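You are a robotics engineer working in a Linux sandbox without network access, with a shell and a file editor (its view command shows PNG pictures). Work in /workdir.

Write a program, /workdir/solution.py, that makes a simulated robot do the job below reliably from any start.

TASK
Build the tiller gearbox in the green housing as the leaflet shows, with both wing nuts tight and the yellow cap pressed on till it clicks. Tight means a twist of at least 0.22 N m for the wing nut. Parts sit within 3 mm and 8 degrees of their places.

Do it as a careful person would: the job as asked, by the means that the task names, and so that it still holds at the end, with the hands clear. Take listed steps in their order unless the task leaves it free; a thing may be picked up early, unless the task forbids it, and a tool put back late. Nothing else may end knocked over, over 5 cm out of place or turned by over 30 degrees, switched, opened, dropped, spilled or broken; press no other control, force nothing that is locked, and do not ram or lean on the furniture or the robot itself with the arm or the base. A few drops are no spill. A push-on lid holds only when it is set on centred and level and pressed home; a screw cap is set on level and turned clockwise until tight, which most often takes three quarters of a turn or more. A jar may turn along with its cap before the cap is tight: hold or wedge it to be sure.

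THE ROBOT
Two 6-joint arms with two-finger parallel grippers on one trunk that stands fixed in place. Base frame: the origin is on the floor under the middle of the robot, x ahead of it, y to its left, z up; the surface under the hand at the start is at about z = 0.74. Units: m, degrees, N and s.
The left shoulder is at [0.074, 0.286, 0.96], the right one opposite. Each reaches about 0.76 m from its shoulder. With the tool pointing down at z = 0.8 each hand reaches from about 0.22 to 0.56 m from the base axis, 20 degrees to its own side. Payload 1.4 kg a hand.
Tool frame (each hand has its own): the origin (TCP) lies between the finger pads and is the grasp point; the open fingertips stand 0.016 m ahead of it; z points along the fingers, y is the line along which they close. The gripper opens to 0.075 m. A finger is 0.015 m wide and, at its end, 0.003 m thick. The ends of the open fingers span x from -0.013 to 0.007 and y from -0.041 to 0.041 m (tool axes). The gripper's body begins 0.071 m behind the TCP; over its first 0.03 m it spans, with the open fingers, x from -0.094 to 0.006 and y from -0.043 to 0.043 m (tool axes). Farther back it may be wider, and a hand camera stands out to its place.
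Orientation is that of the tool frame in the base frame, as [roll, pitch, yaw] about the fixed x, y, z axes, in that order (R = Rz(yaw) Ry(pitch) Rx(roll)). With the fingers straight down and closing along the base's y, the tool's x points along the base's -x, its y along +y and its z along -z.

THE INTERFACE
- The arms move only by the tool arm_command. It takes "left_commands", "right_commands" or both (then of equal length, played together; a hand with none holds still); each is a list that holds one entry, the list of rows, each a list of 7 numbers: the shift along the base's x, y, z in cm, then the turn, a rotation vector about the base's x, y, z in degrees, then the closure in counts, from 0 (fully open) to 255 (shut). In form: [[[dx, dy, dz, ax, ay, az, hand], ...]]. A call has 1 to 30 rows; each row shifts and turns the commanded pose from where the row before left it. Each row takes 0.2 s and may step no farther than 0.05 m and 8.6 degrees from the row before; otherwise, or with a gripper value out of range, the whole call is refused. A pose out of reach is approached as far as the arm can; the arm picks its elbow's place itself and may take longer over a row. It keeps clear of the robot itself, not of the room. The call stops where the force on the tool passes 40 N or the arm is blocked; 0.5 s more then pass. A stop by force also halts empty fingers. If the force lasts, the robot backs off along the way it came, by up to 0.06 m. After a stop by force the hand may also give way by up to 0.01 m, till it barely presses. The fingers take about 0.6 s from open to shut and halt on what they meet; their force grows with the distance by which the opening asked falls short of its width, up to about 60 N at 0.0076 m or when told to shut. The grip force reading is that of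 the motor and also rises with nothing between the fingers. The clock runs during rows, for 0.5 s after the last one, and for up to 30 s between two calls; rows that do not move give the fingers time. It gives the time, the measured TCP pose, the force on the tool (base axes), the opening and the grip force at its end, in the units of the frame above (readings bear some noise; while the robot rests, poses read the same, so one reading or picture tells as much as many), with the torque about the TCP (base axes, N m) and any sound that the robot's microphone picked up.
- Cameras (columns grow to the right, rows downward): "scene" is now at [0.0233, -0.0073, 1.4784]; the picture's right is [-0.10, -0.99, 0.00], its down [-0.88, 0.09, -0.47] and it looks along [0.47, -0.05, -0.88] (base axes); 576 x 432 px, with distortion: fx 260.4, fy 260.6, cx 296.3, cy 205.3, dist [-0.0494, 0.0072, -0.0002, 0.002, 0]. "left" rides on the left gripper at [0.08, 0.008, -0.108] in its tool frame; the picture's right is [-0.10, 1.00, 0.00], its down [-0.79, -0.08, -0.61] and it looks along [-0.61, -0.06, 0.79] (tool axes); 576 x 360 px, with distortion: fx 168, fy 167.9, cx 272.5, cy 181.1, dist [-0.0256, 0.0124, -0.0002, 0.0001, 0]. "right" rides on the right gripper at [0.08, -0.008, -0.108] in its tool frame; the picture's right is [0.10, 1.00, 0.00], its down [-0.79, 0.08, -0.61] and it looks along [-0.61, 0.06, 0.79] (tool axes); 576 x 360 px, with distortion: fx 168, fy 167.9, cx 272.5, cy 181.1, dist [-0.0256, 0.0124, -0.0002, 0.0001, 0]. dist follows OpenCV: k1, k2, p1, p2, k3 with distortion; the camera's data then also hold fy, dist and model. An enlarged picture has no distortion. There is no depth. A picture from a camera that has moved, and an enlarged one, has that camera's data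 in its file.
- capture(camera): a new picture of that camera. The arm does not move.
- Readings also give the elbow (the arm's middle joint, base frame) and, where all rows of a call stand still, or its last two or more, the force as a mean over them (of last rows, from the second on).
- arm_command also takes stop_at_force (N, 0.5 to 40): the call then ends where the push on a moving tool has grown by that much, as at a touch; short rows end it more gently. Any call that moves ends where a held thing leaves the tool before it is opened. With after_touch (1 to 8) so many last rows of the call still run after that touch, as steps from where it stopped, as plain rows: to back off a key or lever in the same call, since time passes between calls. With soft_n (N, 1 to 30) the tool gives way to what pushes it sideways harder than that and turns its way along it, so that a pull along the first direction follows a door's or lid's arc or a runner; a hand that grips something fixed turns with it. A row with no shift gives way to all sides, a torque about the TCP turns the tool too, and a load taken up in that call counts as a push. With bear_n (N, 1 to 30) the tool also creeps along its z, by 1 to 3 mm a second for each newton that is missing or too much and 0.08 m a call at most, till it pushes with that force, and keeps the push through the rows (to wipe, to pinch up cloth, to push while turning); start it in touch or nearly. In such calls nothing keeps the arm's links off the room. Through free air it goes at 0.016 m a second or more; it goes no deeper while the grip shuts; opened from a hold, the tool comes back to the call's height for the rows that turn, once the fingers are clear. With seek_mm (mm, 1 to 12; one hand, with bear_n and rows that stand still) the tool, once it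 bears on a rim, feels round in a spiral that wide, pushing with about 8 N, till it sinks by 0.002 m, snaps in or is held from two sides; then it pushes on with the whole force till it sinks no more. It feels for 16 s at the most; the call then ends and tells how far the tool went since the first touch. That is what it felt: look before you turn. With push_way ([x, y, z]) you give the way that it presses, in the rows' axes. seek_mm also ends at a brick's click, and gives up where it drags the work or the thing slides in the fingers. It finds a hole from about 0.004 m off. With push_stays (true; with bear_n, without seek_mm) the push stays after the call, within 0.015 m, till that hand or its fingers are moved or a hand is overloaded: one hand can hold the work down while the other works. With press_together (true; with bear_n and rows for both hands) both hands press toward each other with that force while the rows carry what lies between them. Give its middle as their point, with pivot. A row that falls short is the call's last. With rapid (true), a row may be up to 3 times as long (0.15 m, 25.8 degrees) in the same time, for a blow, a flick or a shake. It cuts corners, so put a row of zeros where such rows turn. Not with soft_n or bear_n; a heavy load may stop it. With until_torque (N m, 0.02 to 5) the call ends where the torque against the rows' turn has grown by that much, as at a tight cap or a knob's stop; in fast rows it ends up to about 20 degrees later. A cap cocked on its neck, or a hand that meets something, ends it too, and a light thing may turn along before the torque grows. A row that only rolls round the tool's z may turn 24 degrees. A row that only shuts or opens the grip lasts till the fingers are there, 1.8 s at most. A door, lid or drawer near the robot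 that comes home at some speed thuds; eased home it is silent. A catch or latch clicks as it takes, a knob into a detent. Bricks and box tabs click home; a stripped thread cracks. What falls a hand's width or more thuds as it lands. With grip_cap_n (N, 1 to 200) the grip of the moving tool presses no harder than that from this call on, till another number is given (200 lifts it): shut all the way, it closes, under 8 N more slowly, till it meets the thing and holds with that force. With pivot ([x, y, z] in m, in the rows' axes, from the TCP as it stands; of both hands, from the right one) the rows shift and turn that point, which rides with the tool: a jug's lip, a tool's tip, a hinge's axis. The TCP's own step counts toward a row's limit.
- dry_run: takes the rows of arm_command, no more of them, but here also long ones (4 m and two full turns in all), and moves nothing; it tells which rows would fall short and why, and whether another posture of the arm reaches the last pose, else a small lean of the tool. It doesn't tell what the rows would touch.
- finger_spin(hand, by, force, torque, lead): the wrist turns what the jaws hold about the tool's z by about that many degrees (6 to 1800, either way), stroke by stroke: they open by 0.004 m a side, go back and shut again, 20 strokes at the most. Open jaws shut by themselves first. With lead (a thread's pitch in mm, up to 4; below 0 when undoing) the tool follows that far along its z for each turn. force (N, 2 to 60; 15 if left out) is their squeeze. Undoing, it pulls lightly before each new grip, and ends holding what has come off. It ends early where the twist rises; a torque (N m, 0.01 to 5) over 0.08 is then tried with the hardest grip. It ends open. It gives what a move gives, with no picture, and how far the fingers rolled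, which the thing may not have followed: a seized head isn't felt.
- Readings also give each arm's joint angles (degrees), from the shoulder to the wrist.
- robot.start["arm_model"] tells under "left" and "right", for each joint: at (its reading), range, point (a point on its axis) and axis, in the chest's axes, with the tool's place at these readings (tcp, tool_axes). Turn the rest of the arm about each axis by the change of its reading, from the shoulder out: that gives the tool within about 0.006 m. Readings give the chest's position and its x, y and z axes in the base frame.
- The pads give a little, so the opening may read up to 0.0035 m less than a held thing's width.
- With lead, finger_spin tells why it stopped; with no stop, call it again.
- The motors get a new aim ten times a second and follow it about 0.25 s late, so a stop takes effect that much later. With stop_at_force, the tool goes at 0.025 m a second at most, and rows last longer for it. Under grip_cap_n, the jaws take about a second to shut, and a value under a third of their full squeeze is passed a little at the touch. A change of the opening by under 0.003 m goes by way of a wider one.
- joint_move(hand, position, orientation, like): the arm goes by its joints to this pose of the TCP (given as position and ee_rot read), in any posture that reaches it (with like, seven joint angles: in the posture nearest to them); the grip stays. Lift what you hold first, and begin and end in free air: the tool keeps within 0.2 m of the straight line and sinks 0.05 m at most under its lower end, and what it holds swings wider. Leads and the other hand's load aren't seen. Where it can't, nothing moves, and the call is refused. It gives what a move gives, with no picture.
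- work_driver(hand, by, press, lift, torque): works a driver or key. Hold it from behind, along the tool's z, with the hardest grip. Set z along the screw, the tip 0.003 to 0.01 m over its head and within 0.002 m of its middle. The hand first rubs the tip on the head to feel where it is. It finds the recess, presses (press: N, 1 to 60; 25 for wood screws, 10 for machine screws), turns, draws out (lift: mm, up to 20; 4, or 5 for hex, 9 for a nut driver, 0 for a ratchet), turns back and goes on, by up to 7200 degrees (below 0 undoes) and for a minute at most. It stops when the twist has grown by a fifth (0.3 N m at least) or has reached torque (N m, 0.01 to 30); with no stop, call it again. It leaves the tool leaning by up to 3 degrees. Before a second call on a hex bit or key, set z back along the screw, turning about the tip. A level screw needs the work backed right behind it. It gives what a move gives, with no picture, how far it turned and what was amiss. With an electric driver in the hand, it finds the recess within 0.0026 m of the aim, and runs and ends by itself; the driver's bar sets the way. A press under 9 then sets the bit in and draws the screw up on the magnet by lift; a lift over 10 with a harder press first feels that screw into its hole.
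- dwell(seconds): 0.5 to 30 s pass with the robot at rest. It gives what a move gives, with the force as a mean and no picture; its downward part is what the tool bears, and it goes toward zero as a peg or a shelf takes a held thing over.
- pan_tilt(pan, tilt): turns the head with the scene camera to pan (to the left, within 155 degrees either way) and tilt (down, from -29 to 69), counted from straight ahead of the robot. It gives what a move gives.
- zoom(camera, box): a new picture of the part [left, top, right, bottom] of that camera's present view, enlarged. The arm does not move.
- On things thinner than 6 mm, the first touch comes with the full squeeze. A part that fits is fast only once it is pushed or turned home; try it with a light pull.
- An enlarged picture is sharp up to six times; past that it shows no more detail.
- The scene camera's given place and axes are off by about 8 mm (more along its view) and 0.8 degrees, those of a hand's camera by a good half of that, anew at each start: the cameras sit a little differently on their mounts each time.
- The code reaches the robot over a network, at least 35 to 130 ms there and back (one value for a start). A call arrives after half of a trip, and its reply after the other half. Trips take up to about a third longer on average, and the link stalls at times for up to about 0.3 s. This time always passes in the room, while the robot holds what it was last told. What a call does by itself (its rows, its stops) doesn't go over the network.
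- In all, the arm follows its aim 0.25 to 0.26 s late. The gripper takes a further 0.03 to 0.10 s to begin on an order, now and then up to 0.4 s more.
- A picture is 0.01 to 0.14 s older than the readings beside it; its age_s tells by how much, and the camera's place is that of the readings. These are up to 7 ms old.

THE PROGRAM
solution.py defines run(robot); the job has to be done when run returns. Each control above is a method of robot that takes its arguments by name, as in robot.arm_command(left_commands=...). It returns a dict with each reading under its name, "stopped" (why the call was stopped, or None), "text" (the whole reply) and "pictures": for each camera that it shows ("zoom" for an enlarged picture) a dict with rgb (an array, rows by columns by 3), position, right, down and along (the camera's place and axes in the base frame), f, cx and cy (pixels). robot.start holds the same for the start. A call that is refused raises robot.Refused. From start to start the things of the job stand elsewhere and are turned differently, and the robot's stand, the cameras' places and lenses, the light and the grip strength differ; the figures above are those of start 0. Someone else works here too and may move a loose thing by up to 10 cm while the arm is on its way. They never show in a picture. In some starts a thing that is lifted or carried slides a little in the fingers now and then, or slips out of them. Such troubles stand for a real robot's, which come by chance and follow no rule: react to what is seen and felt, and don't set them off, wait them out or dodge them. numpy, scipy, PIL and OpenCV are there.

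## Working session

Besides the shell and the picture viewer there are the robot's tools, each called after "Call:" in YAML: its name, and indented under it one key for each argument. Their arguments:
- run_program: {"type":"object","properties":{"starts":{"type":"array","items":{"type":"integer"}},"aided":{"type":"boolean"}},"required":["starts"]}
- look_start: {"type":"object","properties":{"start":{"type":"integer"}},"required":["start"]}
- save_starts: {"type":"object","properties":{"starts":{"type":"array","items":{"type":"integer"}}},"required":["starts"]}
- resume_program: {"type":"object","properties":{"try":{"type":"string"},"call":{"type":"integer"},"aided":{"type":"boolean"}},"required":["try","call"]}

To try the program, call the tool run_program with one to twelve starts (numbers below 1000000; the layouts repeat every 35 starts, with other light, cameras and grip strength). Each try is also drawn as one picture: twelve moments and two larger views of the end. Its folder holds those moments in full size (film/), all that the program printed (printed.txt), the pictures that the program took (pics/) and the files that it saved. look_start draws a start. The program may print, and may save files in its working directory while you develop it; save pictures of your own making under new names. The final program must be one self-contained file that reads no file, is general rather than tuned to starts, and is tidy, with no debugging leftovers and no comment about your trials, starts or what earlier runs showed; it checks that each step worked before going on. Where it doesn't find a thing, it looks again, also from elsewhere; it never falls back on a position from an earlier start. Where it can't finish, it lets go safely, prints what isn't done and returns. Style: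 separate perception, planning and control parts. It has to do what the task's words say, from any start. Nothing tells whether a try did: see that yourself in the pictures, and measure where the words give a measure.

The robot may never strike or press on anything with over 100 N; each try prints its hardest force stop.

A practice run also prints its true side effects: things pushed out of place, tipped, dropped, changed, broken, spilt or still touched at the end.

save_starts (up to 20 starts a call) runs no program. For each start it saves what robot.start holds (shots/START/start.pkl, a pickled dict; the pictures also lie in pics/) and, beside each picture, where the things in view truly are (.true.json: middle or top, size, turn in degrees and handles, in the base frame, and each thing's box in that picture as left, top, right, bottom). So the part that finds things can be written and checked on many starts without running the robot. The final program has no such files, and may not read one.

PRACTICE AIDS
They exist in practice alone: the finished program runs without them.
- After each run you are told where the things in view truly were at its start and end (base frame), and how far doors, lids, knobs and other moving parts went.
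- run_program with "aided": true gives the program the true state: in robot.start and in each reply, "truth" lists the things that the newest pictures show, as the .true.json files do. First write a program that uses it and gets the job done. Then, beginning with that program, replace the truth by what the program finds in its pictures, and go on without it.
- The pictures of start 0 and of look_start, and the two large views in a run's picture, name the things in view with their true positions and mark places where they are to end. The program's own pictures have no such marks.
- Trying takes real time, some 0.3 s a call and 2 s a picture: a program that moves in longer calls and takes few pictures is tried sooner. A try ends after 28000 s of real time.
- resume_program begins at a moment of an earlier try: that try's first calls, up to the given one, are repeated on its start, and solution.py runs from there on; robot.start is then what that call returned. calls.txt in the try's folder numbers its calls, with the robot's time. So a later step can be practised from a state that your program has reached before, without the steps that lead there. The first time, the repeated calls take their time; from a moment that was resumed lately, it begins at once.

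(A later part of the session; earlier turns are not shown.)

```bash
cd /workdir; cat src/i_handling.py
```

```text
# ======================================================================================
# Control: handling one part
# ======================================================================================

# Where to try a part that is held up: mm aside, the direction from the camera's line of sight, degrees of turn.
TAPS = [(0, 0, 0), (0, 0, 0), (1.5, 0, 0.6), (1.5, 180, -0.6), (3, 0, 0), (3, 180, 0), (1.5, 90, -0.6), (1.5, 270, 0.6),
        (0, 0, 1.2), (0, 0, -1.2), (4.5, 0, 0), (4.5, 180, 0)]


class Hand:
    """An arm at work on the bench, steered by its camera."""

    def __init__(self, arm, head, bench, planner):
        self.arm, self.head, self.bench, self.planner = arm, head, bench, planner
        self.part = self.held = self.hold = self.source = None
        self.aligned = False

    # ---------------------------------------------------------------- looking

    def fix(self, around=None):
        """Look at the housing and take from it where the tool truly is."""
        arm, housing = self.arm, self.bench.housing
        wide = not self.aligned or self.part and self.part.kind is COVER
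        view = arm.look(housing.middle if around is None else around, 0.2 if wide else 0.125)
        view.blockers += [(part.shape, part.T) for part in self.bench.loose if part is not self.part]
        view.blockers += [(self.part.shape, arm.T @ self.held)] if self.part else []
        shape, sigma = self.bench.assembly(), freedom(20, 8)
        fit = refine([view], shape, housing.T, sigma, (8, 5, 3, 2)) if self.aligned else Fit(housing.T)
        if fit.score < 0.55:
            guesses = [raised(turned_about(housing.T, housing.middle, turn(UP, a)), z)
                       for a in (-5, -2.5, 0, 2.5, 5) for z in (-0.02, 0, 0.02)]
            rough = locate(view, shape, guesses, 0.06, sigma, keep=5)
            fit = max(fit, refine([view], shape, rough.T, sigma, (10, 6, 4, 3, 2)), key=lambda f: f.score)
        LOG("fix", "%.2f" % fit.score, fit.count, (difference(fit.T, housing.T) * [1e3, 1e3, 1e3, 57, 57, 57]).round(1), (np.sqrt(np.diag(fit.doubt)) * [1e3, 1e3, 1e3, 57, 57, 57]).round(2))
        if fit.score < 0.4:
            raise Trouble("the hand's camera does not find the housing")
        arm.reconcile(housing.T, fit.T, shape.middle, fit.doubt)
        self.aligned = True
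        view.pose, view.blockers = arm.T @ arm.mount, [(Gripper(arm.opening), arm.T)]
        return view

    def find(self, part, within, sigma):
        """Search the hand camera's picture for a part near its known pose."""
        view = self.arm.look(part.middle, max(part.shape.reach + within, 0.03) * 1.5)
        view = self.bench.furnish(view, [part])
        fit = follow_part(view.for_parts() if part.kind in SMALL_KINDS else view, part.kind, part.T, within, sigma)
        fit.T = part.kind.alike(fit.T, part.T)
        LOG("find", part.kind.name, "%.2f" % fit.score, fit.count, (difference(fit.T, part.T) * [1e3, 1e3, 1e3, 57, 57, 57]).round(1))
        return fit

    def sight(self, part, within):
        """Look at a loose part and bring its pose and the arm's into agreement."""
        lean = 1.5 if min(part.tilt, 180 - part.tilt) < 6 else 8
        fit = self.find(part, within, freedom(8, (lean, lean, 10)))
        if fit.score < 0.36:
            raise Lost("the " + part.kind.name + " is not where it was seen")
        doubt = np.diag(freedom((3, 3, 2), (2 * lean, 2 * lean, 30)) ** 2)
        if np.linalg.norm(fit.T[:2, 3] - part.T[:2, 3]) > 0.014 or angle_between(fit.T[:3, 2], part.T[:3, 2]) > 9:
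            doubt *= 100
        part.T = self.arm.reconcile(part.T, fit.T, part.shape.middle, doubt) @ fit.T

    def witness(self):
        """Let the scene camera tell where a large held part is, since that hides the housing from the hand."""
        arm, housing, shape, T = self.arm, self.bench.housing, self.part.shape, self.arm.T @ self.held
        view = self.head.look(housing.middle + 0.03 * UP, 0.14)
        view.blockers = [(Gripper(arm.opening), arm.T), (shape, T)]
        base = refine([view], self.bench.assembly(), housing.T, freedom(0.5, 0.02), (3, 2))
        view.pose = housing.T @ inv(base.T) @ view.pose
        fit = refine([view], shape, T, freedom(3, 1.5), (10, 6, 4, 3, 2), but=T)
        LOG("witness %.2f %.2f" % (base.score, fit.score), fit.count, (difference(base.T, housing.T)[:3] / MM).round(1), (difference(fit.T, T) * [1e3, 1e3, 1e3, 57, 57, 57]).round(1), (np.sqrt(np.diag(fit.doubt)) * [1e3, 1e3, 1e3, 57, 57, 57]).round(2))
        if fit.score > 0.3:
            arm.reconcile(fit.T, T, shape.middle, fit.doubt + np.diag(freedom(0.2, 0.1) ** 2))

    def inspect(self):
        """Measure how the part sits in the fingers; it may have slid, swung or turned between the pads."""
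        arm, part, sigma = self.arm, self.part, freedom((3, 1, 3), (2, 6, 6))
        if arm.opening < self.hold.width - 5 * MM:
            raise Lost("the " + part.kind.name + " has slipped out of the fingers")
        view = arm.look(apply(arm.T @ self.held, part.shape.middle), part.shape.reach * 1.5 + 0.006)
        view.pose, view.blockers = arm.mount, [(Gripper(self.hold.width), np.eye(4))]
        fit = follow_part(view, part.kind, self.held, 0.006, sigma)
        if fit.score < 0.47:
            step = min(np.degrees(5 * MM / part.shape.reach), 10)
            guesses = [turned_about(self.held, self.hold.pad, turn([0, 1, 0], k * step)) for k in range(-5, 6)]
            guesses += [self.held @ spun(spin) for spin in range(-45, 46, 10) if part.kind is NUT]
            wider = find_part(view, part.kind, guesses, 0.012, sigma, normal=None)
            fit = wider if wider.score > fit.score + 0.03 else fit
        fit.T = part.kind.alike(fit.T, self.held)
        LOG("held", part.kind.name, "%.2f" % fit.score, fit.count, (difference(fit.T, self.held) * [1e3, 1e3, 1e3, 57, 57, 57]).round(1))
        if fit.score > 0.35:
            self.held = fit.T

    # ---------------------------------------------------------------- moving

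    def travel(self, goal, opening=None):
        """Go to a pose by a clear way, with the fingers at an opening if they are empty."""
        arm = self.arm
        path = self.planner.route(arm, goal, max(opening or 0, arm.opening), self.part, self.part and self.held)
        arm.closure = arm.closure if opening is None else closure_for(opening)
        arm.move(path + [goal])

    def align(self):
        """Learn the arm's errors from looks at the housing in several postures."""
        middle, base = self.bench.housing.middle, self.arm.kinematics.base
        for yaw, pitch in ((45, 0), (0, 25), (-45, 10)):
            R = tool_rotation(heading(middle - base) + yaw * np.sign(base[1]), pitch)
            goal = pose(middle + 0.17 * UP + R[:, 0] * [0.03, 0.03, 0] - R[:, 2] * [0.13, 0.13, 0], R)
            self.travel(self.arm.true_pose(self.planner.lifted(self.arm, goal, 0)))
            self.fix()

    def park(self):
        if np.linalg.norm(self.arm.miss(self.arm.home, np.zeros(3))) > 0.04:
            self.travel(self.arm.home)

    def pick(self, transfer):
        """Take a part and lift it clear of what it stood on; returns False if it lies too unlike the plan for that."""
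        arm, part, hold, grip = self.arm, transfer.part, transfer.hold, transfer.grip
        opening = self.planner.opening(part, part.T @ grip, hold)
        self.travel(backed(part.T @ grip, BACK_OFF), opening)
        planned = part.T
        self.sight(part, 0.02)
        shift, angle = gap(part.T, planned)
        if shift > 0.014 or angle > 9:
            return False
        if np.linalg.norm(arm.miss(backed(part.T @ grip, BACK_OFF), hold.pad)) > 7 * MM:
            arm.move([backed(part.T @ grip, BACK_OFF - 0.008)], 0.3)
            self.sight(part, 0.005)
        arm.settle([backed(part.T @ grip, d) for d in (0.022, 0)], hold.pad, 1.3 * MM)
        held = inv(arm.T) @ part.T
        if np.linalg.norm(arm.miss(part.T @ grip, hold.pad)) < 5 * MM:
            arm.follow([0])
        LOG("gripped %.1f of %.1f" % (arm.opening / MM, hold.width / MM))
        if not -4 * MM < arm.opening - hold.width < 2 * MM:
            self.back_off(opening)
            raise Lost("the fingers missed the " + part.kind.name)
        self.part, self.hold, self.source = part, hold, part.T
        self.held = shifted(held, [0, -apply(held, hold.at)[1], 0])
        up = raised(arm.T, LIFT)
        for _ in range(2):
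            arm.move([up], 0.2)
            arm.learn(up, 0.6)
            if arm.miss(up, hold.pad)[2] < 6 * MM:
                break
        self.inspect()
        return True

    def back_off(self, opening):
        """Stop pressing, open the fingers and draw them back."""
        arm, here = self.arm, self.arm.T
        arm.sag = np.zeros(6)
        eased = arm.rows_through([here], 0.3)
        arm.follow(eased + [opening] + arm.rows_through([backed(here, BACK_OFF)] * 2, 0.25, eased[-1]))

    def release(self):
        self.part.T, self.part = self.arm.T @ self.held, None
        self.back_off(self.hold.width + 7 * MM)

    def put_down(self, goal):
        """Lower the held part till it is borne, and let go of it."""
        arm, part = self.arm, self.part
        self.travel(raised(goal, LIFT) @ inv(self.held))
        arm.settle([raised(goal, 8 * MM) @ inv(self.held)], self.held[:3, 3], 2 * MM)
        arm.lower(goal @ inv(self.held), self.held[:3, 3], -8 * MM)
        self.release()
        part.T = goal if goal is self.source else come_to_rest(part.kind, part.T)

    def withdraw(self):
        """Get clear of whatever the hand was at, with the part if that is still in the fingers."""
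        arm = self.arm
        if self.part:
            arm.send([0])
            if arm.opening < self.hold.width - 5 * MM:
                self.bench.forget(self.part)
                self.part = None
        if self.part:
            arm.sag = np.zeros(6)
            arm.move([arm.true_pose(self.planner.lifted(arm, arm.T, min(arm.T[2, 3] + 0.05, TABLE_Z + 0.16)))], 0.25)
        elif hand_room(arm.T, arm.opening, self.bench.things) < 0.011:
            self.back_off(min(arm.opening + 7 * MM, 0.06))

    def scan(self, goal, point, doubtful):
        """Look at a place from close by, for doubtful finds and for new ones; returns those that stay in doubt."""
        self.travel(goal, 0.075)
        view = self.arm.look(point, 0.16)
        self.bench.confirm(view, doubtful)
        return doubtful + self.bench.detect([view])

    def meshed(self, seat, goal):
        """The goal with the held gear turned so that its teeth fall between those of the gear before it."""
        if seat.kind not in MESHES:
            return goal
        kind, there, here = MESHES[seat.kind]
        before, line = next(part for part in self.bench.parts if part.kind is kind), self.bench.housing.T
        wanted = 180 + 180 / here + spin_between(before.T, line) * there / here
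        return goal @ spun(wrap(wanted + spin_between(goal, line), 360 / here))

    def bring(self, transfer):
        """Bring the held part over its seat; returns the goal, turned as the part and the hand need it."""
        seat, goal = transfer.seat, transfer.goal
        if not seat.spins:
            goal = self.meshed(seat, goal @ spun(spin_between(goal, goal @ transfer.grip @ self.held)))
        self.travel(raised(goal, seat.travel + 0.011) @ inv(self.held))
        self.measure()
        return self.meshed(seat, goal)

    def measure(self):
        """Find anew where the held part is against the housing."""
        self.inspect()
        self.fix()
        if self.part.kind is COVER:
            self.witness()

    def aside(self, reach, angle):
        """A level shift by some mm, at an angle to the camera's line of sight to the held part."""
        sight = self.arm.T[:3, :3] @ (self.held[:3, 3] - self.arm.mount[:3, 3])
        return turn(UP, heading(sight) + angle) @ [reach * MM, 0, 0]

    def grope(self, goal, level):
        """Slide the held part in growing rings over the rim that bears it at a level; tells whether it has sunk in."""
        arm, point, tool = self.arm, self.held[:3, 3], goal @ inv(self.held)
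        centre = arm.miss(tool, point) * [1, 1, 0] + (level - 7 * MM) * UP
        for radius in (2, 3.5, 5, 6.5):
            ring = [self.aside(radius, angle) for angle in range(0, 390, 30)] + [np.zeros(3)]
            arm.follow([arm.aim_for(shifted(tool, centre + offset)) for offset in ring])
            miss = arm.miss(tool, point)
            LOG("grope", radius, (miss / MM).round(1), arm.force)
            if -miss[2] < level - 2.5 * MM:
                self.held = inv(arm.T) @ shifted(arm.T @ self.held, miss * [1, 1, 0])
                return True
            centre += miss * [0.7, 0.7, 0]
        return False

    def feel_in(self, seat, goal):
        """Lower the held part till it may be let go. Where it is held up, feel for the hole, or lift it and try anew."""
        arm, level, taps = self.arm, seat.travel, 0
        ends = np.array([(-STUD_X, 0, 0), (STUD_X, 0, 0)] if seat.spins else [(0, 0, 0)]) * MM
        on_teeth = 0.014 if seat.kind in MESHES else 0
        for _ in range(12):
            reach, angle, spin = TAPS[taps]
            if level < on_teeth:
                reach, spin = 0, wrap(taps * 0.382, 1) * seat.kind.period
            target = shifted(goal, self.aside(reach, angle)) @ spun(spin)
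            if level > seat.travel - 3 * MM:
                arm.settle([raised(target, seat.travel + 3.5 * MM) @ inv(self.held)], apply(self.held, ends), 0.9 * MM)
            else:
                arm.place([raised(target, level + (6 if seat.spins else 3.5) * MM) @ inv(self.held)])
            if level > on_teeth:
                self.measure()
            left = arm.lower(target @ inv(self.held), self.held[:3, 3], 0.8 * MM)
            while left > max(seat.drop, on_teeth) and self.grope(target, left):
                left = arm.lower(target @ inv(self.held), self.held[:3, 3], 0.8 * MM)
            if left < seat.drop + 2 * MM:
                return
            level, taps = left, 1 if left < level - 4 * MM else taps + 1
            LOG("held up at %.1f" % (left / MM))
        raise Trouble("the " + seat.name + " does not go in")

    def check(self, part, seat, goal):
        """See whether a part that was let go sits on its seat; if it does not seem to, look from elsewhere."""
        middle, found = apply(goal, part.shape.middle), Fit(part.T, 0.4)
        for look in range(3):
            if look:
                self.travel(self.planner.vantage(self.arm, middle))
            view = self.fix(middle)
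            view = self.bench.furnish(self.arm.look(middle, 0.07) if part.shape.reach < 0.03 else view, [part])
            fit = max((fit_part([view], part.kind, raised(goal, z * MM), freedom((0.7, 0.7, 4), (2, 2, 6)), spans=(6, 4, 3, 2))
                       for z in (0, 4, 8)), key=lambda f: f.score)
            off = difference(fit.T, goal)
            LOG("check %.2f" % fit.score, fit.count, (off * [1e3, 1e3, 1e3, 57, 57, 57]).round(1))
            if fit.score > 0.37 and np.linalg.norm(off[:2]) < 2.5 * MM and off[2] < 2 * MM and angle_between(fit.T[:3, 2], UP) < 6:
                part.T, part.seat = small_wheel(view, fit.T) if part.kind is DOUBLE else fit.T, seat
                return
            found = max(found, fit, key=lambda f: f.score)
        part.T = found.T
        raise Trouble("the " + seat.name + " is not on its seat")

    def press_home(self):
        """Press the held part down ever harder until it clicks."""
        arm, aim = self.arm, self.arm.aim
        for depth in np.arange(8, 57, 8) * MM:
            clicked = "snap" in arm.heard
            arm.follow([raised(aim, -depth)])
            LOG("press", depth / MM, arm.force)
            if clicked:
                return
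        raise Trouble("the " + self.part.kind.name + " does not click")

    def insert(self, transfer):
        """Set the held part on its seat, fasten it if it needs that, and let go of it."""
        part, seat, goal = self.part, transfer.seat, self.bring(transfer)
        if seat.kind is NUT:
            goal = NutTurner(self, goal, transfer.stroke).screw_on(seat, transfer.grip)
        else:
            self.arm.heard = ""
            self.feel_in(seat, goal)
            if seat.kind is CAP:
                self.press_home()
            self.release()
        self.check(part, seat, goal)


class NutTurner:
    """Turns a wing nut down its stud, stroke by stroke. Angles run clockwise from where the hand sets the nut on."""

    REST, LEAD, TORQUE = 7.5 * MM, 1.25 * MM, 0.4

    def __init__(self, hand, goal, stroke):
        self.hand, self.arm, self.nut, self.goal = hand, hand.arm, hand.part, goal
        self.stroke, self.long_end = stroke, 187 if stroke == LONG_STROKE else 97
        self.angle = self.turned = 0.0
        self.snug = False

    @property
    def place(self):
        """The nut's pose on the stud if it had sunk as far as it has, but not turned."""
        return raised(self.goal, max(self.REST - self.LEAD * self.turned / 360, 0))

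    @property
    def hub_angle(self):
        """The hand's angle at which the fingers stand along the wings; a quarter turn from it they face their tips."""
        return (heading(inv(self.hand.held)[:3, 1]) - 90 + self.turned) % 180

    def tool(self, angle, rise=0.0):
        return raised(self.place, rise) @ spun(-angle) @ inv(self.hand.held)

    def swing(self, end, rise, first=(), most=20, **options):
        """After some first steps, swing the hand about the stud by `most` degrees a row; tells whether a twist stopped it."""
        arm = self.arm
        q = arm.solve(np.array([self.tool(angle) for angle in np.linspace(self.angle, end, 13)]))
        travel = np.degrees(np.abs(np.diff(np.nan_to_num(q), axis=0)).sum(0)) / [5, 5, 5, 7, 7, 20]
        angles = np.linspace(self.angle, end, 2 + int(max(*travel, abs(end - self.angle) / most)))
        stopped = arm.send([*first, *(arm.aim_for(self.tool(a, rise)) for a in angles[1:])], rapid=True, **options)["stopped"]
        self.angle = angles.mean() + spin_between(arm.T @ self.hand.held, self.goal @ spun(-angles.mean()))
        LOG("swing to %.0f: %.0f" % (end, self.angle), "turned %.0f" % self.turned, "w %.1f" % (arm.opening / MM), (arm.miss(self.tool(self.angle), self.hand.held[:3, 3]) / MM).round(1), arm.force, arm.torque)
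        if stopped and "torque" not in stopped:
            raise Trouble("the arm was stopped: " + stopped)
        return bool(stopped)

    def twist(self, end, opening, most=20, press=2.5 * MM):
        """Grip the nut and turn it; tells whether the torque stopped the hand, which goes by the first row that turns."""
        start = self.angle
        tight = self.swing(end, -press, [opening], most, until_torque=self.TORQUE)
        self.turned += self.angle - start
        return tight

    def look(self):
        """Correct the count of turns by how the wings stand; returns by how much the nut lagged, None if it is not seen."""
        expected, sigma = self.place @ spun(-self.turned), freedom((3, 3, 1.5), (2, 2, 10))
        view = self.hand.bench.furnish(self.arm.look(apply(expected, NUT.shape.middle), 0.035), [self.nut])
        fit = follow_part(view, NUT, expected, 0.005, sigma)
        if fit.score < 0.47:
            guesses = [expected @ spun(spin) for spin in np.arange(0, 180, 9)]
            fit = max(fit, find_part(view, NUT, guesses, 0.006, sigma, keep=5, normal=None), key=lambda f: f.score)
        lag = wrap(spin_between(expected, fit.T) - 60, 180) + 60
        LOG("   nut %.2f" % fit.score, ((fit.T[:3, 3] - self.goal[:3, 3]) / MM).round(1), "lag %.0f" % lag)
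        if fit.score < 0.33:
            return None
        self.turned -= lag
        self.nut.T = self.place @ spun(-self.turned)
        return lag

    def regrip(self):
        """Let go, and swing the open fingers back to the hub or the wings' tips; returns by how much the nut had lagged."""
        lagged, askew = 0.0, 0
        for _ in range(6):
            self.swing(self.hub_angle % 90 + askew, MM, [self.arm.aim_for(self.tool(self.angle, MM)), NUT_OPENING])
            if np.linalg.norm(self.arm.miss(self.tool(self.angle, MM), self.hand.held[:3, 3])) > 3 * MM:
                self.arm.settle([self.tool(self.angle, MM)], self.hand.held[:3, 3], 2 * MM)
            lag = self.look()
            lagged += lag or 0
            if lag is not None and abs(lag) < 9 and not askew:
                return lagged
            askew = 0 if lag is not None else askew + 10
        raise Lost("the wing nut is not on its stud")

    def start_thread(self, seat):
        """Set the held nut on the stud and give it a first stroke; a light pull tells whether it has caught."""
        arm, hand = self.arm, self.hand
        for reach, angle, _ in TAPS:
            target = shifted(self.goal, hand.aside(reach, angle))
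            arm.settle([raised(target, seat.travel + 3.5 * MM) @ inv(hand.held)], hand.held[:3, 3], 0.9 * MM)
            hand.measure()
            arm.lower(target @ inv(hand.held), hand.held[:3, 3], 2 * MM)
            self.angle = self.turned = 0.0
            cocked = self.twist(self.long_end, 0, 12, 5 * MM)
            low = arm.T[2, 3]
            arm.place([self.tool(self.angle, 0.012)])
            LOG("pull: rose %.1f" % ((arm.T[2, 3] - low) / MM), arm.force)
            if arm.T[2, 3] - low < 6 * MM and not cocked:
                return
            self.swing(0, 0.012)
        raise Trouble("the " + seat.name + " does not catch on its thread")

    def run_down(self):
        """Turn the nut on till it is snug, and then till it withstands a slow stroke with the full squeeze."""
        self.regrip()
        for _ in range(50):
            if not self.snug:
                by_hub = abs(wrap(self.angle - self.hub_angle, 180)) < 45
                self.snug = self.twist(self.long_end, 0) if by_hub else self.twist(97, 0.033)
                self.snug |= self.regrip() > 25
                continue
            stopped = self.twist(min(self.angle + 70, self.stroke), 0, 4)
            gripped = self.arm.opening > 0.012
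            if gripped and stopped:
                return
            self.snug = self.regrip() > 20
            if gripped and self.snug:
                return
        raise Trouble("the wing nut does not go tight")

    def screw_on(self, seat, grip):
        """Returns the nut's pose when it is tight. After a mishap the hand backs off, looks and comes again."""
        hand = self.hand
        self.start_thread(seat)
        hand.part, hand.held = None, inv(grip) @ spun(spin_between(inv(grip), hand.held))
        for tries_left in (2, 1, 0):
            try:
                self.run_down()
                hand.back_off(NUT_OPENING)
                return self.goal @ spun(-self.turned)
            except Trouble as trouble:
                LOG("nut trouble", trouble)
                if not tries_left:
                    raise
            hand.back_off(NUT_OPENING)
            hand.fix()
            self.arm.settle([self.tool(self.angle, rise) for rise in (0.025, MM)], hand.held[:3, 3], 1.5 * MM)
```

```bash
cd /workdir; cat src/e_scene.py src/j_job.py
```

```text
# ======================================================================================
# Perception: what lies where
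# ======================================================================================

class Thing:
    """Something on the bench. Parts have a kind; `seat` is set once a part is built in."""

    def __init__(self, shape, T, kind=None, score=1.0):
        self.shape, self.T, self.kind, self.score = shape, T, kind, score
        self.seat = None

    @property
    def middle(self):
        return apply(self.T, self.shape.middle)

    @property
    def tilt(self):
        return angle_between(self.T[:3, 2], UP)

    @property
    def weight(self):
        """How much of a picture a part explains."""
        return (self.score / self.kind.sure - 0.6) * np.sqrt(self.shape.reach)

    def overlaps(self, other):
        near = self.kind is not GASKET and np.linalg.norm(other.middle - self.middle) < 0.009
        return near or clearance(apply(other.T, other.kind.skin), [self], floor=0) < -2.5 * MM

    def box(self, margin=0.0):
        """The lowest and the highest corner of an upright box round the thing."""
        half = np.abs(self.T[:3, :3]) @ np.r_[self.shape.extent, (self.shape.top - self.shape.bottom) / 2] + margin
        return self.middle - half, self.middle + half


def clearance(points, things, room=0.0, enough=0.012, floor=TABLE_Z):
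    """How far each set of points stays from the table and from things, less the room each point needs."""
    least, reach = np.minimum(points[..., 2] - floor - room, enough), enough + np.max(room)
    x, y, z = flat = np.ascontiguousarray(np.moveaxis(points, -1, 0))
    span = flat.reshape(3, -1).min(1, initial=9), flat.reshape(3, -1).max(1, initial=-9)
    for thing in things:
        low, high = thing.box(reach)
        if (low < span[1]).all() and (high > span[0]).all():
            near = np.nonzero((z < high[2]) & (x > low[0]) & (x < high[0]) & (y > low[1]) & (y < high[1]))
            distance = thing.shape.distance(apply(inv(thing.T), points[near]), reach)
            least[near] = np.minimum(least[near], distance - np.broadcast_to(room, least.shape)[near])
    return least.min(-1)


def seeds(view, things):
    """Pixels at which something shows that is none of the known things, each with its strength."""
    scale = view.scale_at(view.on_level(view.size / 2, TABLE_Z)) * MM
    small = view.reduced(round(scale / 1.6, 1))
    scale *= small.f / view.f
    free = np.ones(small.rgb.shape[:2], np.uint8)
    for thing in things:
        for u, v in small.edges_of(thing.shape, thing.T, thing.T)[1]:
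            cv2.circle(free, (round(u), round(v)), round(2.5 * scale), 0, -1)
        for s in thing.shape.solids:
            if not s.half.any() or thing.shape in (COVER.shape, LEAFLET):
                rims = np.vstack([s.rim(s.r + 2 * MM, z, 5 * MM)[0] for z in (s.z0, s.z1)])
                cv2.fillConvexPoly(free, cv2.convexHull(small.project(apply(thing.T, rims)).astype(np.int32)), 0)
    for shape, T in view.blockers:
        if isinstance(shape, Gripper):
            for points in shape.corners:
                cv2.fillConvexPoly(free, cv2.convexHull(small.project(apply(T, points)).astype(np.int32)), 0)
    free = cv2.erode(free, np.ones((3, 3)))
    xx, xy, yy = (cv2.GaussianBlur((a * b).sum(2) * free, (0, 0), 4 * scale)
                  for a, b in ((small.gx, small.gx), (small.gx, small.gy), (small.gy, small.gy)))
    corner = np.sqrt(np.maximum(xx + yy - np.hypot(xx - yy, 2 * xy), 0) / 2)
    peaks = np.argwhere((corner == ndimage.maximum_filter(corner, round(22 * scale))) & (corner > 3.3))
    return [(corner[v, u], (np.array([u, v]) + 0.5) * view.f / small.f - 0.5) for v, u in peaks]


def attitudes(kind, tilt):
    """The orientations to try for a part whose axis leans by tilt."""
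    level = tilt in (0, 180)
    step = np.degrees((4.5 if kind.plain is kind.shape else 8) * MM / kind.shape.reach)
    headings = [0] if level else np.arange(0, 180 if kind is DOWEL and tilt == 90 else 360, step)
    spins = [0] if kind.period < 90 else np.arange(0, kind.period, step) if level else (0, 90)
    return [turn(UP, a) @ turn([0, 1, 0], tilt) @ turn(UP, spin) for a in headings for spin in spins]


def fit_part(views, kind, T, sigma, but=None, spans=(4, 3, 2)):
    """Refine a part's pose; a gear is tried at several turns of its teeth."""
    spins = np.arange(3) * kind.period / 3 if kind.plain is not kind.shape else [0]
    return max((refine(views, kind.shape, T @ pose(rotation=turn(UP, spin)), sigma, spans, but=but) for spin in spins),
               key=lambda fit: fit.score)


def find_part(view, kind, guesses, within, sigma, but=None, keep=3, normal=UP):
    """Search a picture for a part round guessed poses: first in a coarse copy, then in full detail."""
    scale = view.scale_at(guesses[0][:3, 3]) * MM
    small = view.reduced(round(scale / (1.9 if kind.plain is kind.shape else 0.75), 1))
    fit = locate(small, kind.plain, guesses, within, sigma, keep, normal, but)
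    if small is view or fit.score < 0.25:
        return fit
    return fit_part([view], kind, fit.T, sigma, but, (int(np.clip(1.5 * view.f / small.f, 4, 8)), 3, 2))


def follow_part(view, kind, T, within, sigma):
    """Find a part that is at or near a known pose, and try it nearer and farther along the line of sight."""
    view = view.reduced(round(view.scale_at(T[:3, 3]) * MM / 4.2, 1))
    fit = fit_part([view], kind, T, sigma, spans=(8, 5, 3, 2))
    if fit.score < 0.58:
        fit = max(fit, find_part(view, kind, [T], within, sigma), key=lambda f: f.score)
    sight = unit(apply(fit.T, kind.shape.middle) - view.eye)
    others = [refine([view], kind.shape, shifted(fit.T, sight * d * MM), sigma, (2, 2), fit.T) for d in (-2.5, 2.5)]
    return max([fit] + others, key=lambda f: f.score)


def small_wheel(view, T):
    """The double gear's pose, turned so that it tells how the teeth of its small wheel stand."""
    fits = [refine([view], DOUBLE_TOP, T @ spun(spin), freedom((0.5, 0.5, 0.5), (1, 1, 6)), (4, 3, 2))
            for spin in np.arange(6) * 60 / 14]
    LOG("small wheel", [round(f.score, 2) for f in fits], fits[0].count)
    return max(fits, key=lambda f: f.score).T


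class Bench:
    """All that is known to be on the bench."""

    FLAT = freedom((10, 10, 0.2), (0.1, 0.1, 3))

    def __init__(self, housing):
        self.housing = Thing(HOUSING, housing)
        self.fixed, self.parts, self.failures = [self.housing], [], []
        self.walls = [Thing(shape, housing @ pose(at)) for shape, at in
                      ((SIDE_WALL, (0.76, 0, 0)), (BACK_WALL, (0, 0.54, 0)), (STOCK, (0, 0.385, 0)))]

    @property
    def things(self):
        return self.fixed + self.parts

    @property
    def loose(self):
        return [part for part in self.parts if not part.seat]

    def assembly(self):
        """The housing with all that is built into it, in the housing's frame."""
        built = [(part.kind, inv(self.housing.T) @ part.T) for part in self.parts if part.seat]
        return Group([(HOUSING, np.eye(4))] + [(kind.shape, T) for kind, T in built if kind in (GASKET, COVER)],
                     [(kind.shape, T) for kind, T in built if kind not in (GASKET, COVER)])

    def missing(self, kind):
        return kind.count - sum(part.kind is kind for part in self.parts)

    def forget(self, part):
        """Drop a part that was not where it was thought to be; what is seen there again is trusted less."""
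        if part in self.parts:
            self.parts.remove(part)
            self.failures.append(part.middle)

    def filled(self, seat):
        return any(part.seat is seat for part in self.parts)

    def furnish(self, view, but=()):
        """Tell a view what may hide things in it."""
        view.blockers = [b for b in view.blockers if isinstance(b[0], Gripper)]
        view.blockers += [(thing.shape, thing.T) for thing in self.things if thing not in but]
        return view

    def on_bench(self, point):
        x, y = apply(inv(self.housing.T), point)[:2]
        return -0.56 < x < 0.62 and -0.3 < y < 0.28 and point[0] > (0.14 if abs(point[1]) < 0.44 else 0.21)

    def hiding_places(self, finds, spots, thorough):
        """Where to look from close by: at doubtful finds, behind the housing, at some spots, and then all over."""
        behind = list(apply(self.housing.T, [(x, 0.07, 0.01) for x in (-0.07, 0.07)]))
        rows = [(x, y, TABLE_Z) for x in ((0.2, 0.37, 0.54, 0.68) if thorough else (0.2,)) for y in np.arange(0.25, -0.6, -0.2)]
        places = []
        for point in finds[:6] + behind + spots[:4] + list(np.array(rows)):
            if all(np.linalg.norm(point - other) > 0.07 for other in places):
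                places.append(point)
        return places

    def rested(self, kind, T, view):
        """The pose slid along the line of sight until the part rests on something; None if it cannot be there."""
        points = apply(T, kind.skin)
        inward = (points.mean(0) - points) * [1, 1, 0]
        points += inward * np.minimum(2 * MM / np.linalg.norm(inward, axis=1, keepdims=True).clip(1e-6), 0.3)
        sight = view.eye - points.mean(0)
        for height in np.arange(0, 80, 1.5) * MM:
            shift = sight / sight[2] * (TABLE_Z + height - points[:, 2].min())
            if clearance(points + shift, self.things) > -1.2 * MM and view.sees(points + shift + 3 * MM * unit(sight)).mean() > 0.25:
                return shifted(T, shift)
        return None

    def steady(self, kind, T):
        """Whether a part's middle lies over the points on which it rests."""
        points = apply(T, kind.skin)
        resting = points[clearance(points[:, None], self.things) < 0.8 * MM + 0.08 * kind.shape.reach] - apply(T, kind.shape.middle)
        sides = np.array([turn(UP, angle)[0] for angle in range(0, 360, 30)])
        return (resting @ sides.T).max(0, initial=-1).min() > -0.12 * kind.shape.reach

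    def try_seed(self, view, kind, pixel, tilt):
        """The part of one kind that best explains a spot in a picture, or None."""
        (u, v), n = pixel.astype(int), int(0.016 * view.scale_at(view.on_level(pixel, TABLE_Z)))
        if view.paint(kind.shape.yellow)[max(v - n, 0):v + n, max(u - n, 0):u + n].mean() < 0.008:
            return None
        guesses = []
        for R in attitudes(kind, tilt):
            height = -((kind.skin - kind.shape.middle) @ R[2]).min()
            guesses.append(pose(view.on_level(pixel, TABLE_Z + 4 * MM + height) - R @ kind.shape.middle, R))
        lean = 1.5 if tilt in (0, 90, 180) else 10
        sigma = freedom((8, 8, 3), (lean, lean, 10))
        fit = find_part(view, kind, guesses, kind.shape.reach + 3 * MM, sigma, keep=3 if len(guesses) == 1 else 5)
        T = self.rested(kind, fit.T, view) if fit.score > 0.25 else None
        if T is None:
            return None
        fit = refine([view], kind.shape, T, sigma / 3, (3, 2))
        shown = fit.count / len(kind.shape.edges(apply(inv(fit.T), view.eye))[0])
        failures = sum(np.linalg.norm(place - apply(T, kind.shape.middle)) < 0.015 for place in self.failures)
        trust = min(1.0, 0.45 + shown) * (0.95 if tilt else 1) * (1 if self.steady(kind, T) else 0.75) * 0.85 ** failures
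        return Thing(kind.shape, T, kind, fit.score * trust)

    def open_seeds(self, views):
        """The unexplained spots on the bench, strongest first, each in the picture that shows it best."""
        found = []
        for view in views:
            for strength, pixel in seeds(self.furnish(view), self.things):
                point = view.on_level(pixel, TABLE_Z + 0.02)
                offsets = [np.abs(v.project(point) / v.size - 0.5).max() for v in views]
                if self.on_bench(point) and np.abs(pixel / view.size - 0.5).max() < max(min(offsets) + 0.01, 0.3):
                    found.append((strength, view, pixel))
        return [seed[1:] for seed in sorted(found, key=lambda seed: -seed[0])]

    def add(self, part, share):
        """Take a missing part for real if it scores that share of a sure find and outweighs what it overlaps."""
        if part not in self.parts and part.score > share * part.kind.sure and self.missing(part.kind) > 0:
            rivals = [other for other in self.parts if other.overlaps(part)]
            if all(not other.seat and other.weight < 0.8 * part.weight for other in rivals):
                self.parts = [other for other in self.parts if other not in rivals] + [part]
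        return part in self.parts

    def detect(self, views):
        """Add the small parts that the pictures clearly show, upright ones first; returns those that they may show."""
        doubtful, views = [], [self.furnish(view).for_parts([thing for thing in self.things if thing not in self.loose]) for view in views]
        for upright in (True, False):
            for view, pixel in self.open_seeds(views):
                spot = view.on_level(pixel, TABLE_Z + 0.012)
                if any(clearance(spot[None], [part], floor=0) < 4 * MM for part in self.loose if part.kind in SMALL_KINDS):
                    continue
                found = [self.try_seed(self.furnish(view), kind, pixel, tilt) for kind in SMALL_KINDS
                         if self.missing(kind) > 0 for tilt in ((0,) if upright else kind.tilts)]
                found = sorted(filter(None, found), key=lambda part: -part.weight)
                if found and not self.add(found[0], 1):
                    doubtful += [part for part in found if part.score > 0.65 * part.kind.sure]
        return sorted(doubtful, key=lambda part: -part.weight)

    def confirm(self, view, doubtful):
        """Score doubtful finds anew by a picture from another side, and add those that it bears out."""
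        view = self.furnish(view).for_parts([thing for thing in self.things if thing not in self.loose])
        for part in doubtful:
            if self.missing(part.kind) > 0 and part not in self.parts and view.sees(part.middle[None] + 0.01 * UP)[0]:
                fit = follow_part(view, part.kind, part.T, 0.012, freedom(5, 3))
                LOG("confirm", part.kind.name, part.middle, "t%.0f %.2f %.2f" % (part.tilt, part.score, fit.score))
                part.score = 0.58 * (part.score + min(fit.score, 1.3 * part.score))
        for part in sorted(doubtful, key=lambda part: -part.weight):
            self.add(part, 1)

    def detect_large(self, views, kind):
        """Add the cover or the gasket: it is looked for beside the rack first, and then all over the pictures."""
        near = apply(self.housing.T, (-0.3, -0.12 if kind is GASKET else 0.12, 0.017 if kind is GASKET else 0))
        searches = [(views[0], near, 0.13)] + [(view, view.on_level(view.size / 2, near[2]), 0.33) for view in views]
        for view, point, within in searches:
            self.furnish(view)
            fit = locate(view, kind.shape, [pose(point, R) for R in attitudes(kind, 0)], within,
                         freedom((10, 10, 2), (4, 4, 5)), keep=4, normal=UP)
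            flipped = refine([view], kind.shape, fit.T @ spun(180), freedom((10, 10, 2), (4, 4, 5)))
            fit = max(fit, flipped, key=lambda f: f.score)
            T = self.rested(kind, fit.T, view) if fit.score > 0.5 and fit.count > 200 else None
            if T is not None and np.linalg.norm(T[:2, 3] - self.housing.T[:2, 3]) > 0.01:
                return self.parts.append(Thing(kind.shape, T, kind, fit.score))


class Survey:
    """Finds out with the scene camera what is on the bench."""

    TILES = [(x, y, TABLE_Z + 0.01) for x in (0.25, 0.44, 0.65) for y in (0.44, 0.21, -0.02, -0.25, -0.48)]

    def __init__(self, head):
        self.head = head
        self.bench = bench = Bench(self.find_housing())
        housing, (left, right) = bench.housing.T, self.wide_views()
        for shape, view, at in ((BOARD, right, (0.286, -0.015, 0)), (RACK, left, (-0.3, -0.12, 0))):
            fit = locate(view, shape, [housing @ pose(at) @ spun(a) for a in (-3, 0, 3)], 0.12, bench.FLAT, normal=UP)
            bench.fixed += [Thing(shape, fit.T)] if fit.score > 0.3 else []
        leaning = pose(rotation=turn([1, 0, 0], 62)) @ pose((0, 0.148, 0))
        guesses = [housing @ pose((0, 0.24, 0), turn(UP, a)) @ leaning for a in range(-12, 13, 2)]
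        view = head.look(apply(housing, (0, 0.25, 0.1)), 0.42)
        fit = locate(view, LEAFLET, guesses, 0.25, freedom((10, 10, 1), (2, 2, 3)), normal=UP)
        LOG("housing", housing[:3, 3], "%.1f" % heading(housing[:3, 0]), "leaflet %.2f" % fit.score, apply(inv(housing), fit.T[:3, 3]), len(bench.fixed))
        bench.fixed += [Thing(LEAFLET, fit.T if fit.score > 0.5 else guesses[6]), Thing(ROBOT, pose(TABLE_Z * UP))]

    def find_housing(self):
        for y in (0, 0.2, -0.2):
            middle = np.array([0.43, y, TABLE_Z])
            guesses = [pose(middle, turn(UP, a - 90)) for a in (-8, -4, 0, 4, 8)]
            fit = locate(self.head.look(middle, 0.3), HOUSING, guesses, 0.2, freedom(10, 2), normal=UP)
            fit = refine([self.head.look(fit.T[:3, 3] + 0.02 * UP, 0.15)], HOUSING, fit.T, freedom(10, 2), (10, 6, 3, 2))
            if fit.score > 0.5:
                return self.head.level(fit.T)
        raise Trouble("the housing is not in sight")

    def wide_views(self):
        return [self.head.look(apply(self.bench.housing.T, (x, 0, 0.01)), 0.36) for x in (-0.25, 0.25)]

    def look_round(self):
        """Find the loose parts anew; returns doubtful finds, and spots that nothing explains."""
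        bench = self.bench
        before, bench.parts = bench.loose, [part for part in bench.parts if part.seat]
        wide = self.wide_views() if bench.missing(COVER) else []
        for kind in (GASKET, COVER):
            if bench.missing(kind):
                bench.detect_large(wide, kind)
        tiles = [self.head.look(point, 0.16) for point in self.TILES]
        doubtful = bench.detect(tiles)
        for part in before:
            bench.add(part, 0.65)
        return doubtful, [view.on_level(pixel, TABLE_Z + 0.01) for view, pixel in bench.open_seeds(tiles)]


# ======================================================================================
# The job
# ======================================================================================

class Job:
    """Fills the seats in the leaflet's order, and starts afresh from a look round when a step goes wrong."""

    def __init__(self, robot):
        arms = [Arm(robot, side) for side in ("left", "right")]
        for arm in arms:
            arm.swing_home()
            arm.calibrate()
        head = Head(robot)
        self.survey = Survey(head)
        self.bench = self.survey.bench
        self.planner = Planner(self.bench, arms)
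        self.hands = {arm: Hand(arm, head, self.bench, self.planner) for arm in arms}

    def hand_of(self, arm):
        """A hand that is ready for work, with the other one out of its way."""
        for other in self.hands.values():
            if other.arm is not arm:
                other.park()
        if not self.hands[arm].aligned:
            self.hands[arm].align()
        return self.hands[arm]

    def take_stock(self, thorough):
        """Find all loose parts, from close by where the scene camera does not show them."""
        bench = self.bench
        for hand in self.hands.values():
            hand.park()
        doubtful, spots = self.survey.look_round()
        LOG("stock", *["%s %.2f %s t%.0f;" % (p.kind.name, p.score, p.middle, p.tilt) for p in bench.loose])
        for point in bench.hiding_places([part.middle for part in doubtful if bench.missing(part.kind)], spots, thorough):
            if not any(bench.missing(kind) for kind in SMALL_KINDS):
                break
            lookout = self.planner.lookout(point)
            if lookout:
                doubtful = self.hand_of(lookout[0]).scan(lookout[1], point, doubtful)
                LOG("scanned", point, [kind.name for kind in SMALL_KINDS if bench.missing(kind)])
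        for part in sorted(doubtful, key=lambda part: -part.weight):
            bench.add(part, 0.65)

    def step(self, seat):
        """Move one part toward filling a seat."""
        plan = self.planner.next_move(seat)
        LOG("PLAN", seat.name, plan.arm.side, "cost %.1f" % plan.cost, plan.part.kind.name, plan.part.middle, "lean %.0f" % angle_between((plan.part.T @ plan.grip)[:3, 2], -UP), "" if plan.seat else plan.goal[:3, 3])
        hand = self.hand_of(plan.arm)
        try:
            if hand.pick(plan):
                hand.insert(plan) if plan.seat else hand.put_down(plan.goal)
        except Lost:
            self.bench.forget(plan.part)
            raise

    def free_hands(self):
        """Get both hands clear and empty."""
        for hand in self.hands.values():
            for _ in range(3):
                try:
                    hand.withdraw()
                    if hand.part:
                        hand.put_down(self.planner.resting_place(hand.arm, hand.part, hand.held, hand.source))
                    hand.park()
                    break
                except Trouble as trouble:
                    print(f"While getting clear: {trouble}.")

    def fill(self, seat):
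        """Work at a seat till its part is in place, or till too much has gone wrong; tells whether it is filled."""
        troubles, stale = 0, False
        for _ in range(20):
            self.planner.whim = 2.0 * min(troubles, 3)
            try:
                if stale or not any(part.kind is seat.kind for part in self.bench.loose):
                    self.take_stock(thorough=troubles > 1)
                stale = False
                self.step(seat)
            except Trouble as trouble:
                print(f"At the {seat.name}: {trouble}.")
                LOG("TROUBLE", seat.name, trouble)
                troubles, stale = troubles + 1, True
                self.free_hands()
            if self.bench.filled(seat) or troubles > 7:
                break
        return self.bench.filled(seat)


def run(robot):
    left = list(SEATS)
    try:
        job = Job(robot)
        while left and job.fill(left[0]):
            left.pop(0)
        job.free_hands()
    except Trouble as trouble:
        print("Giving up:", trouble)
    print("Not done: " + ", ".join(seat.name for seat in left) if left else "The gearbox is built.")
```

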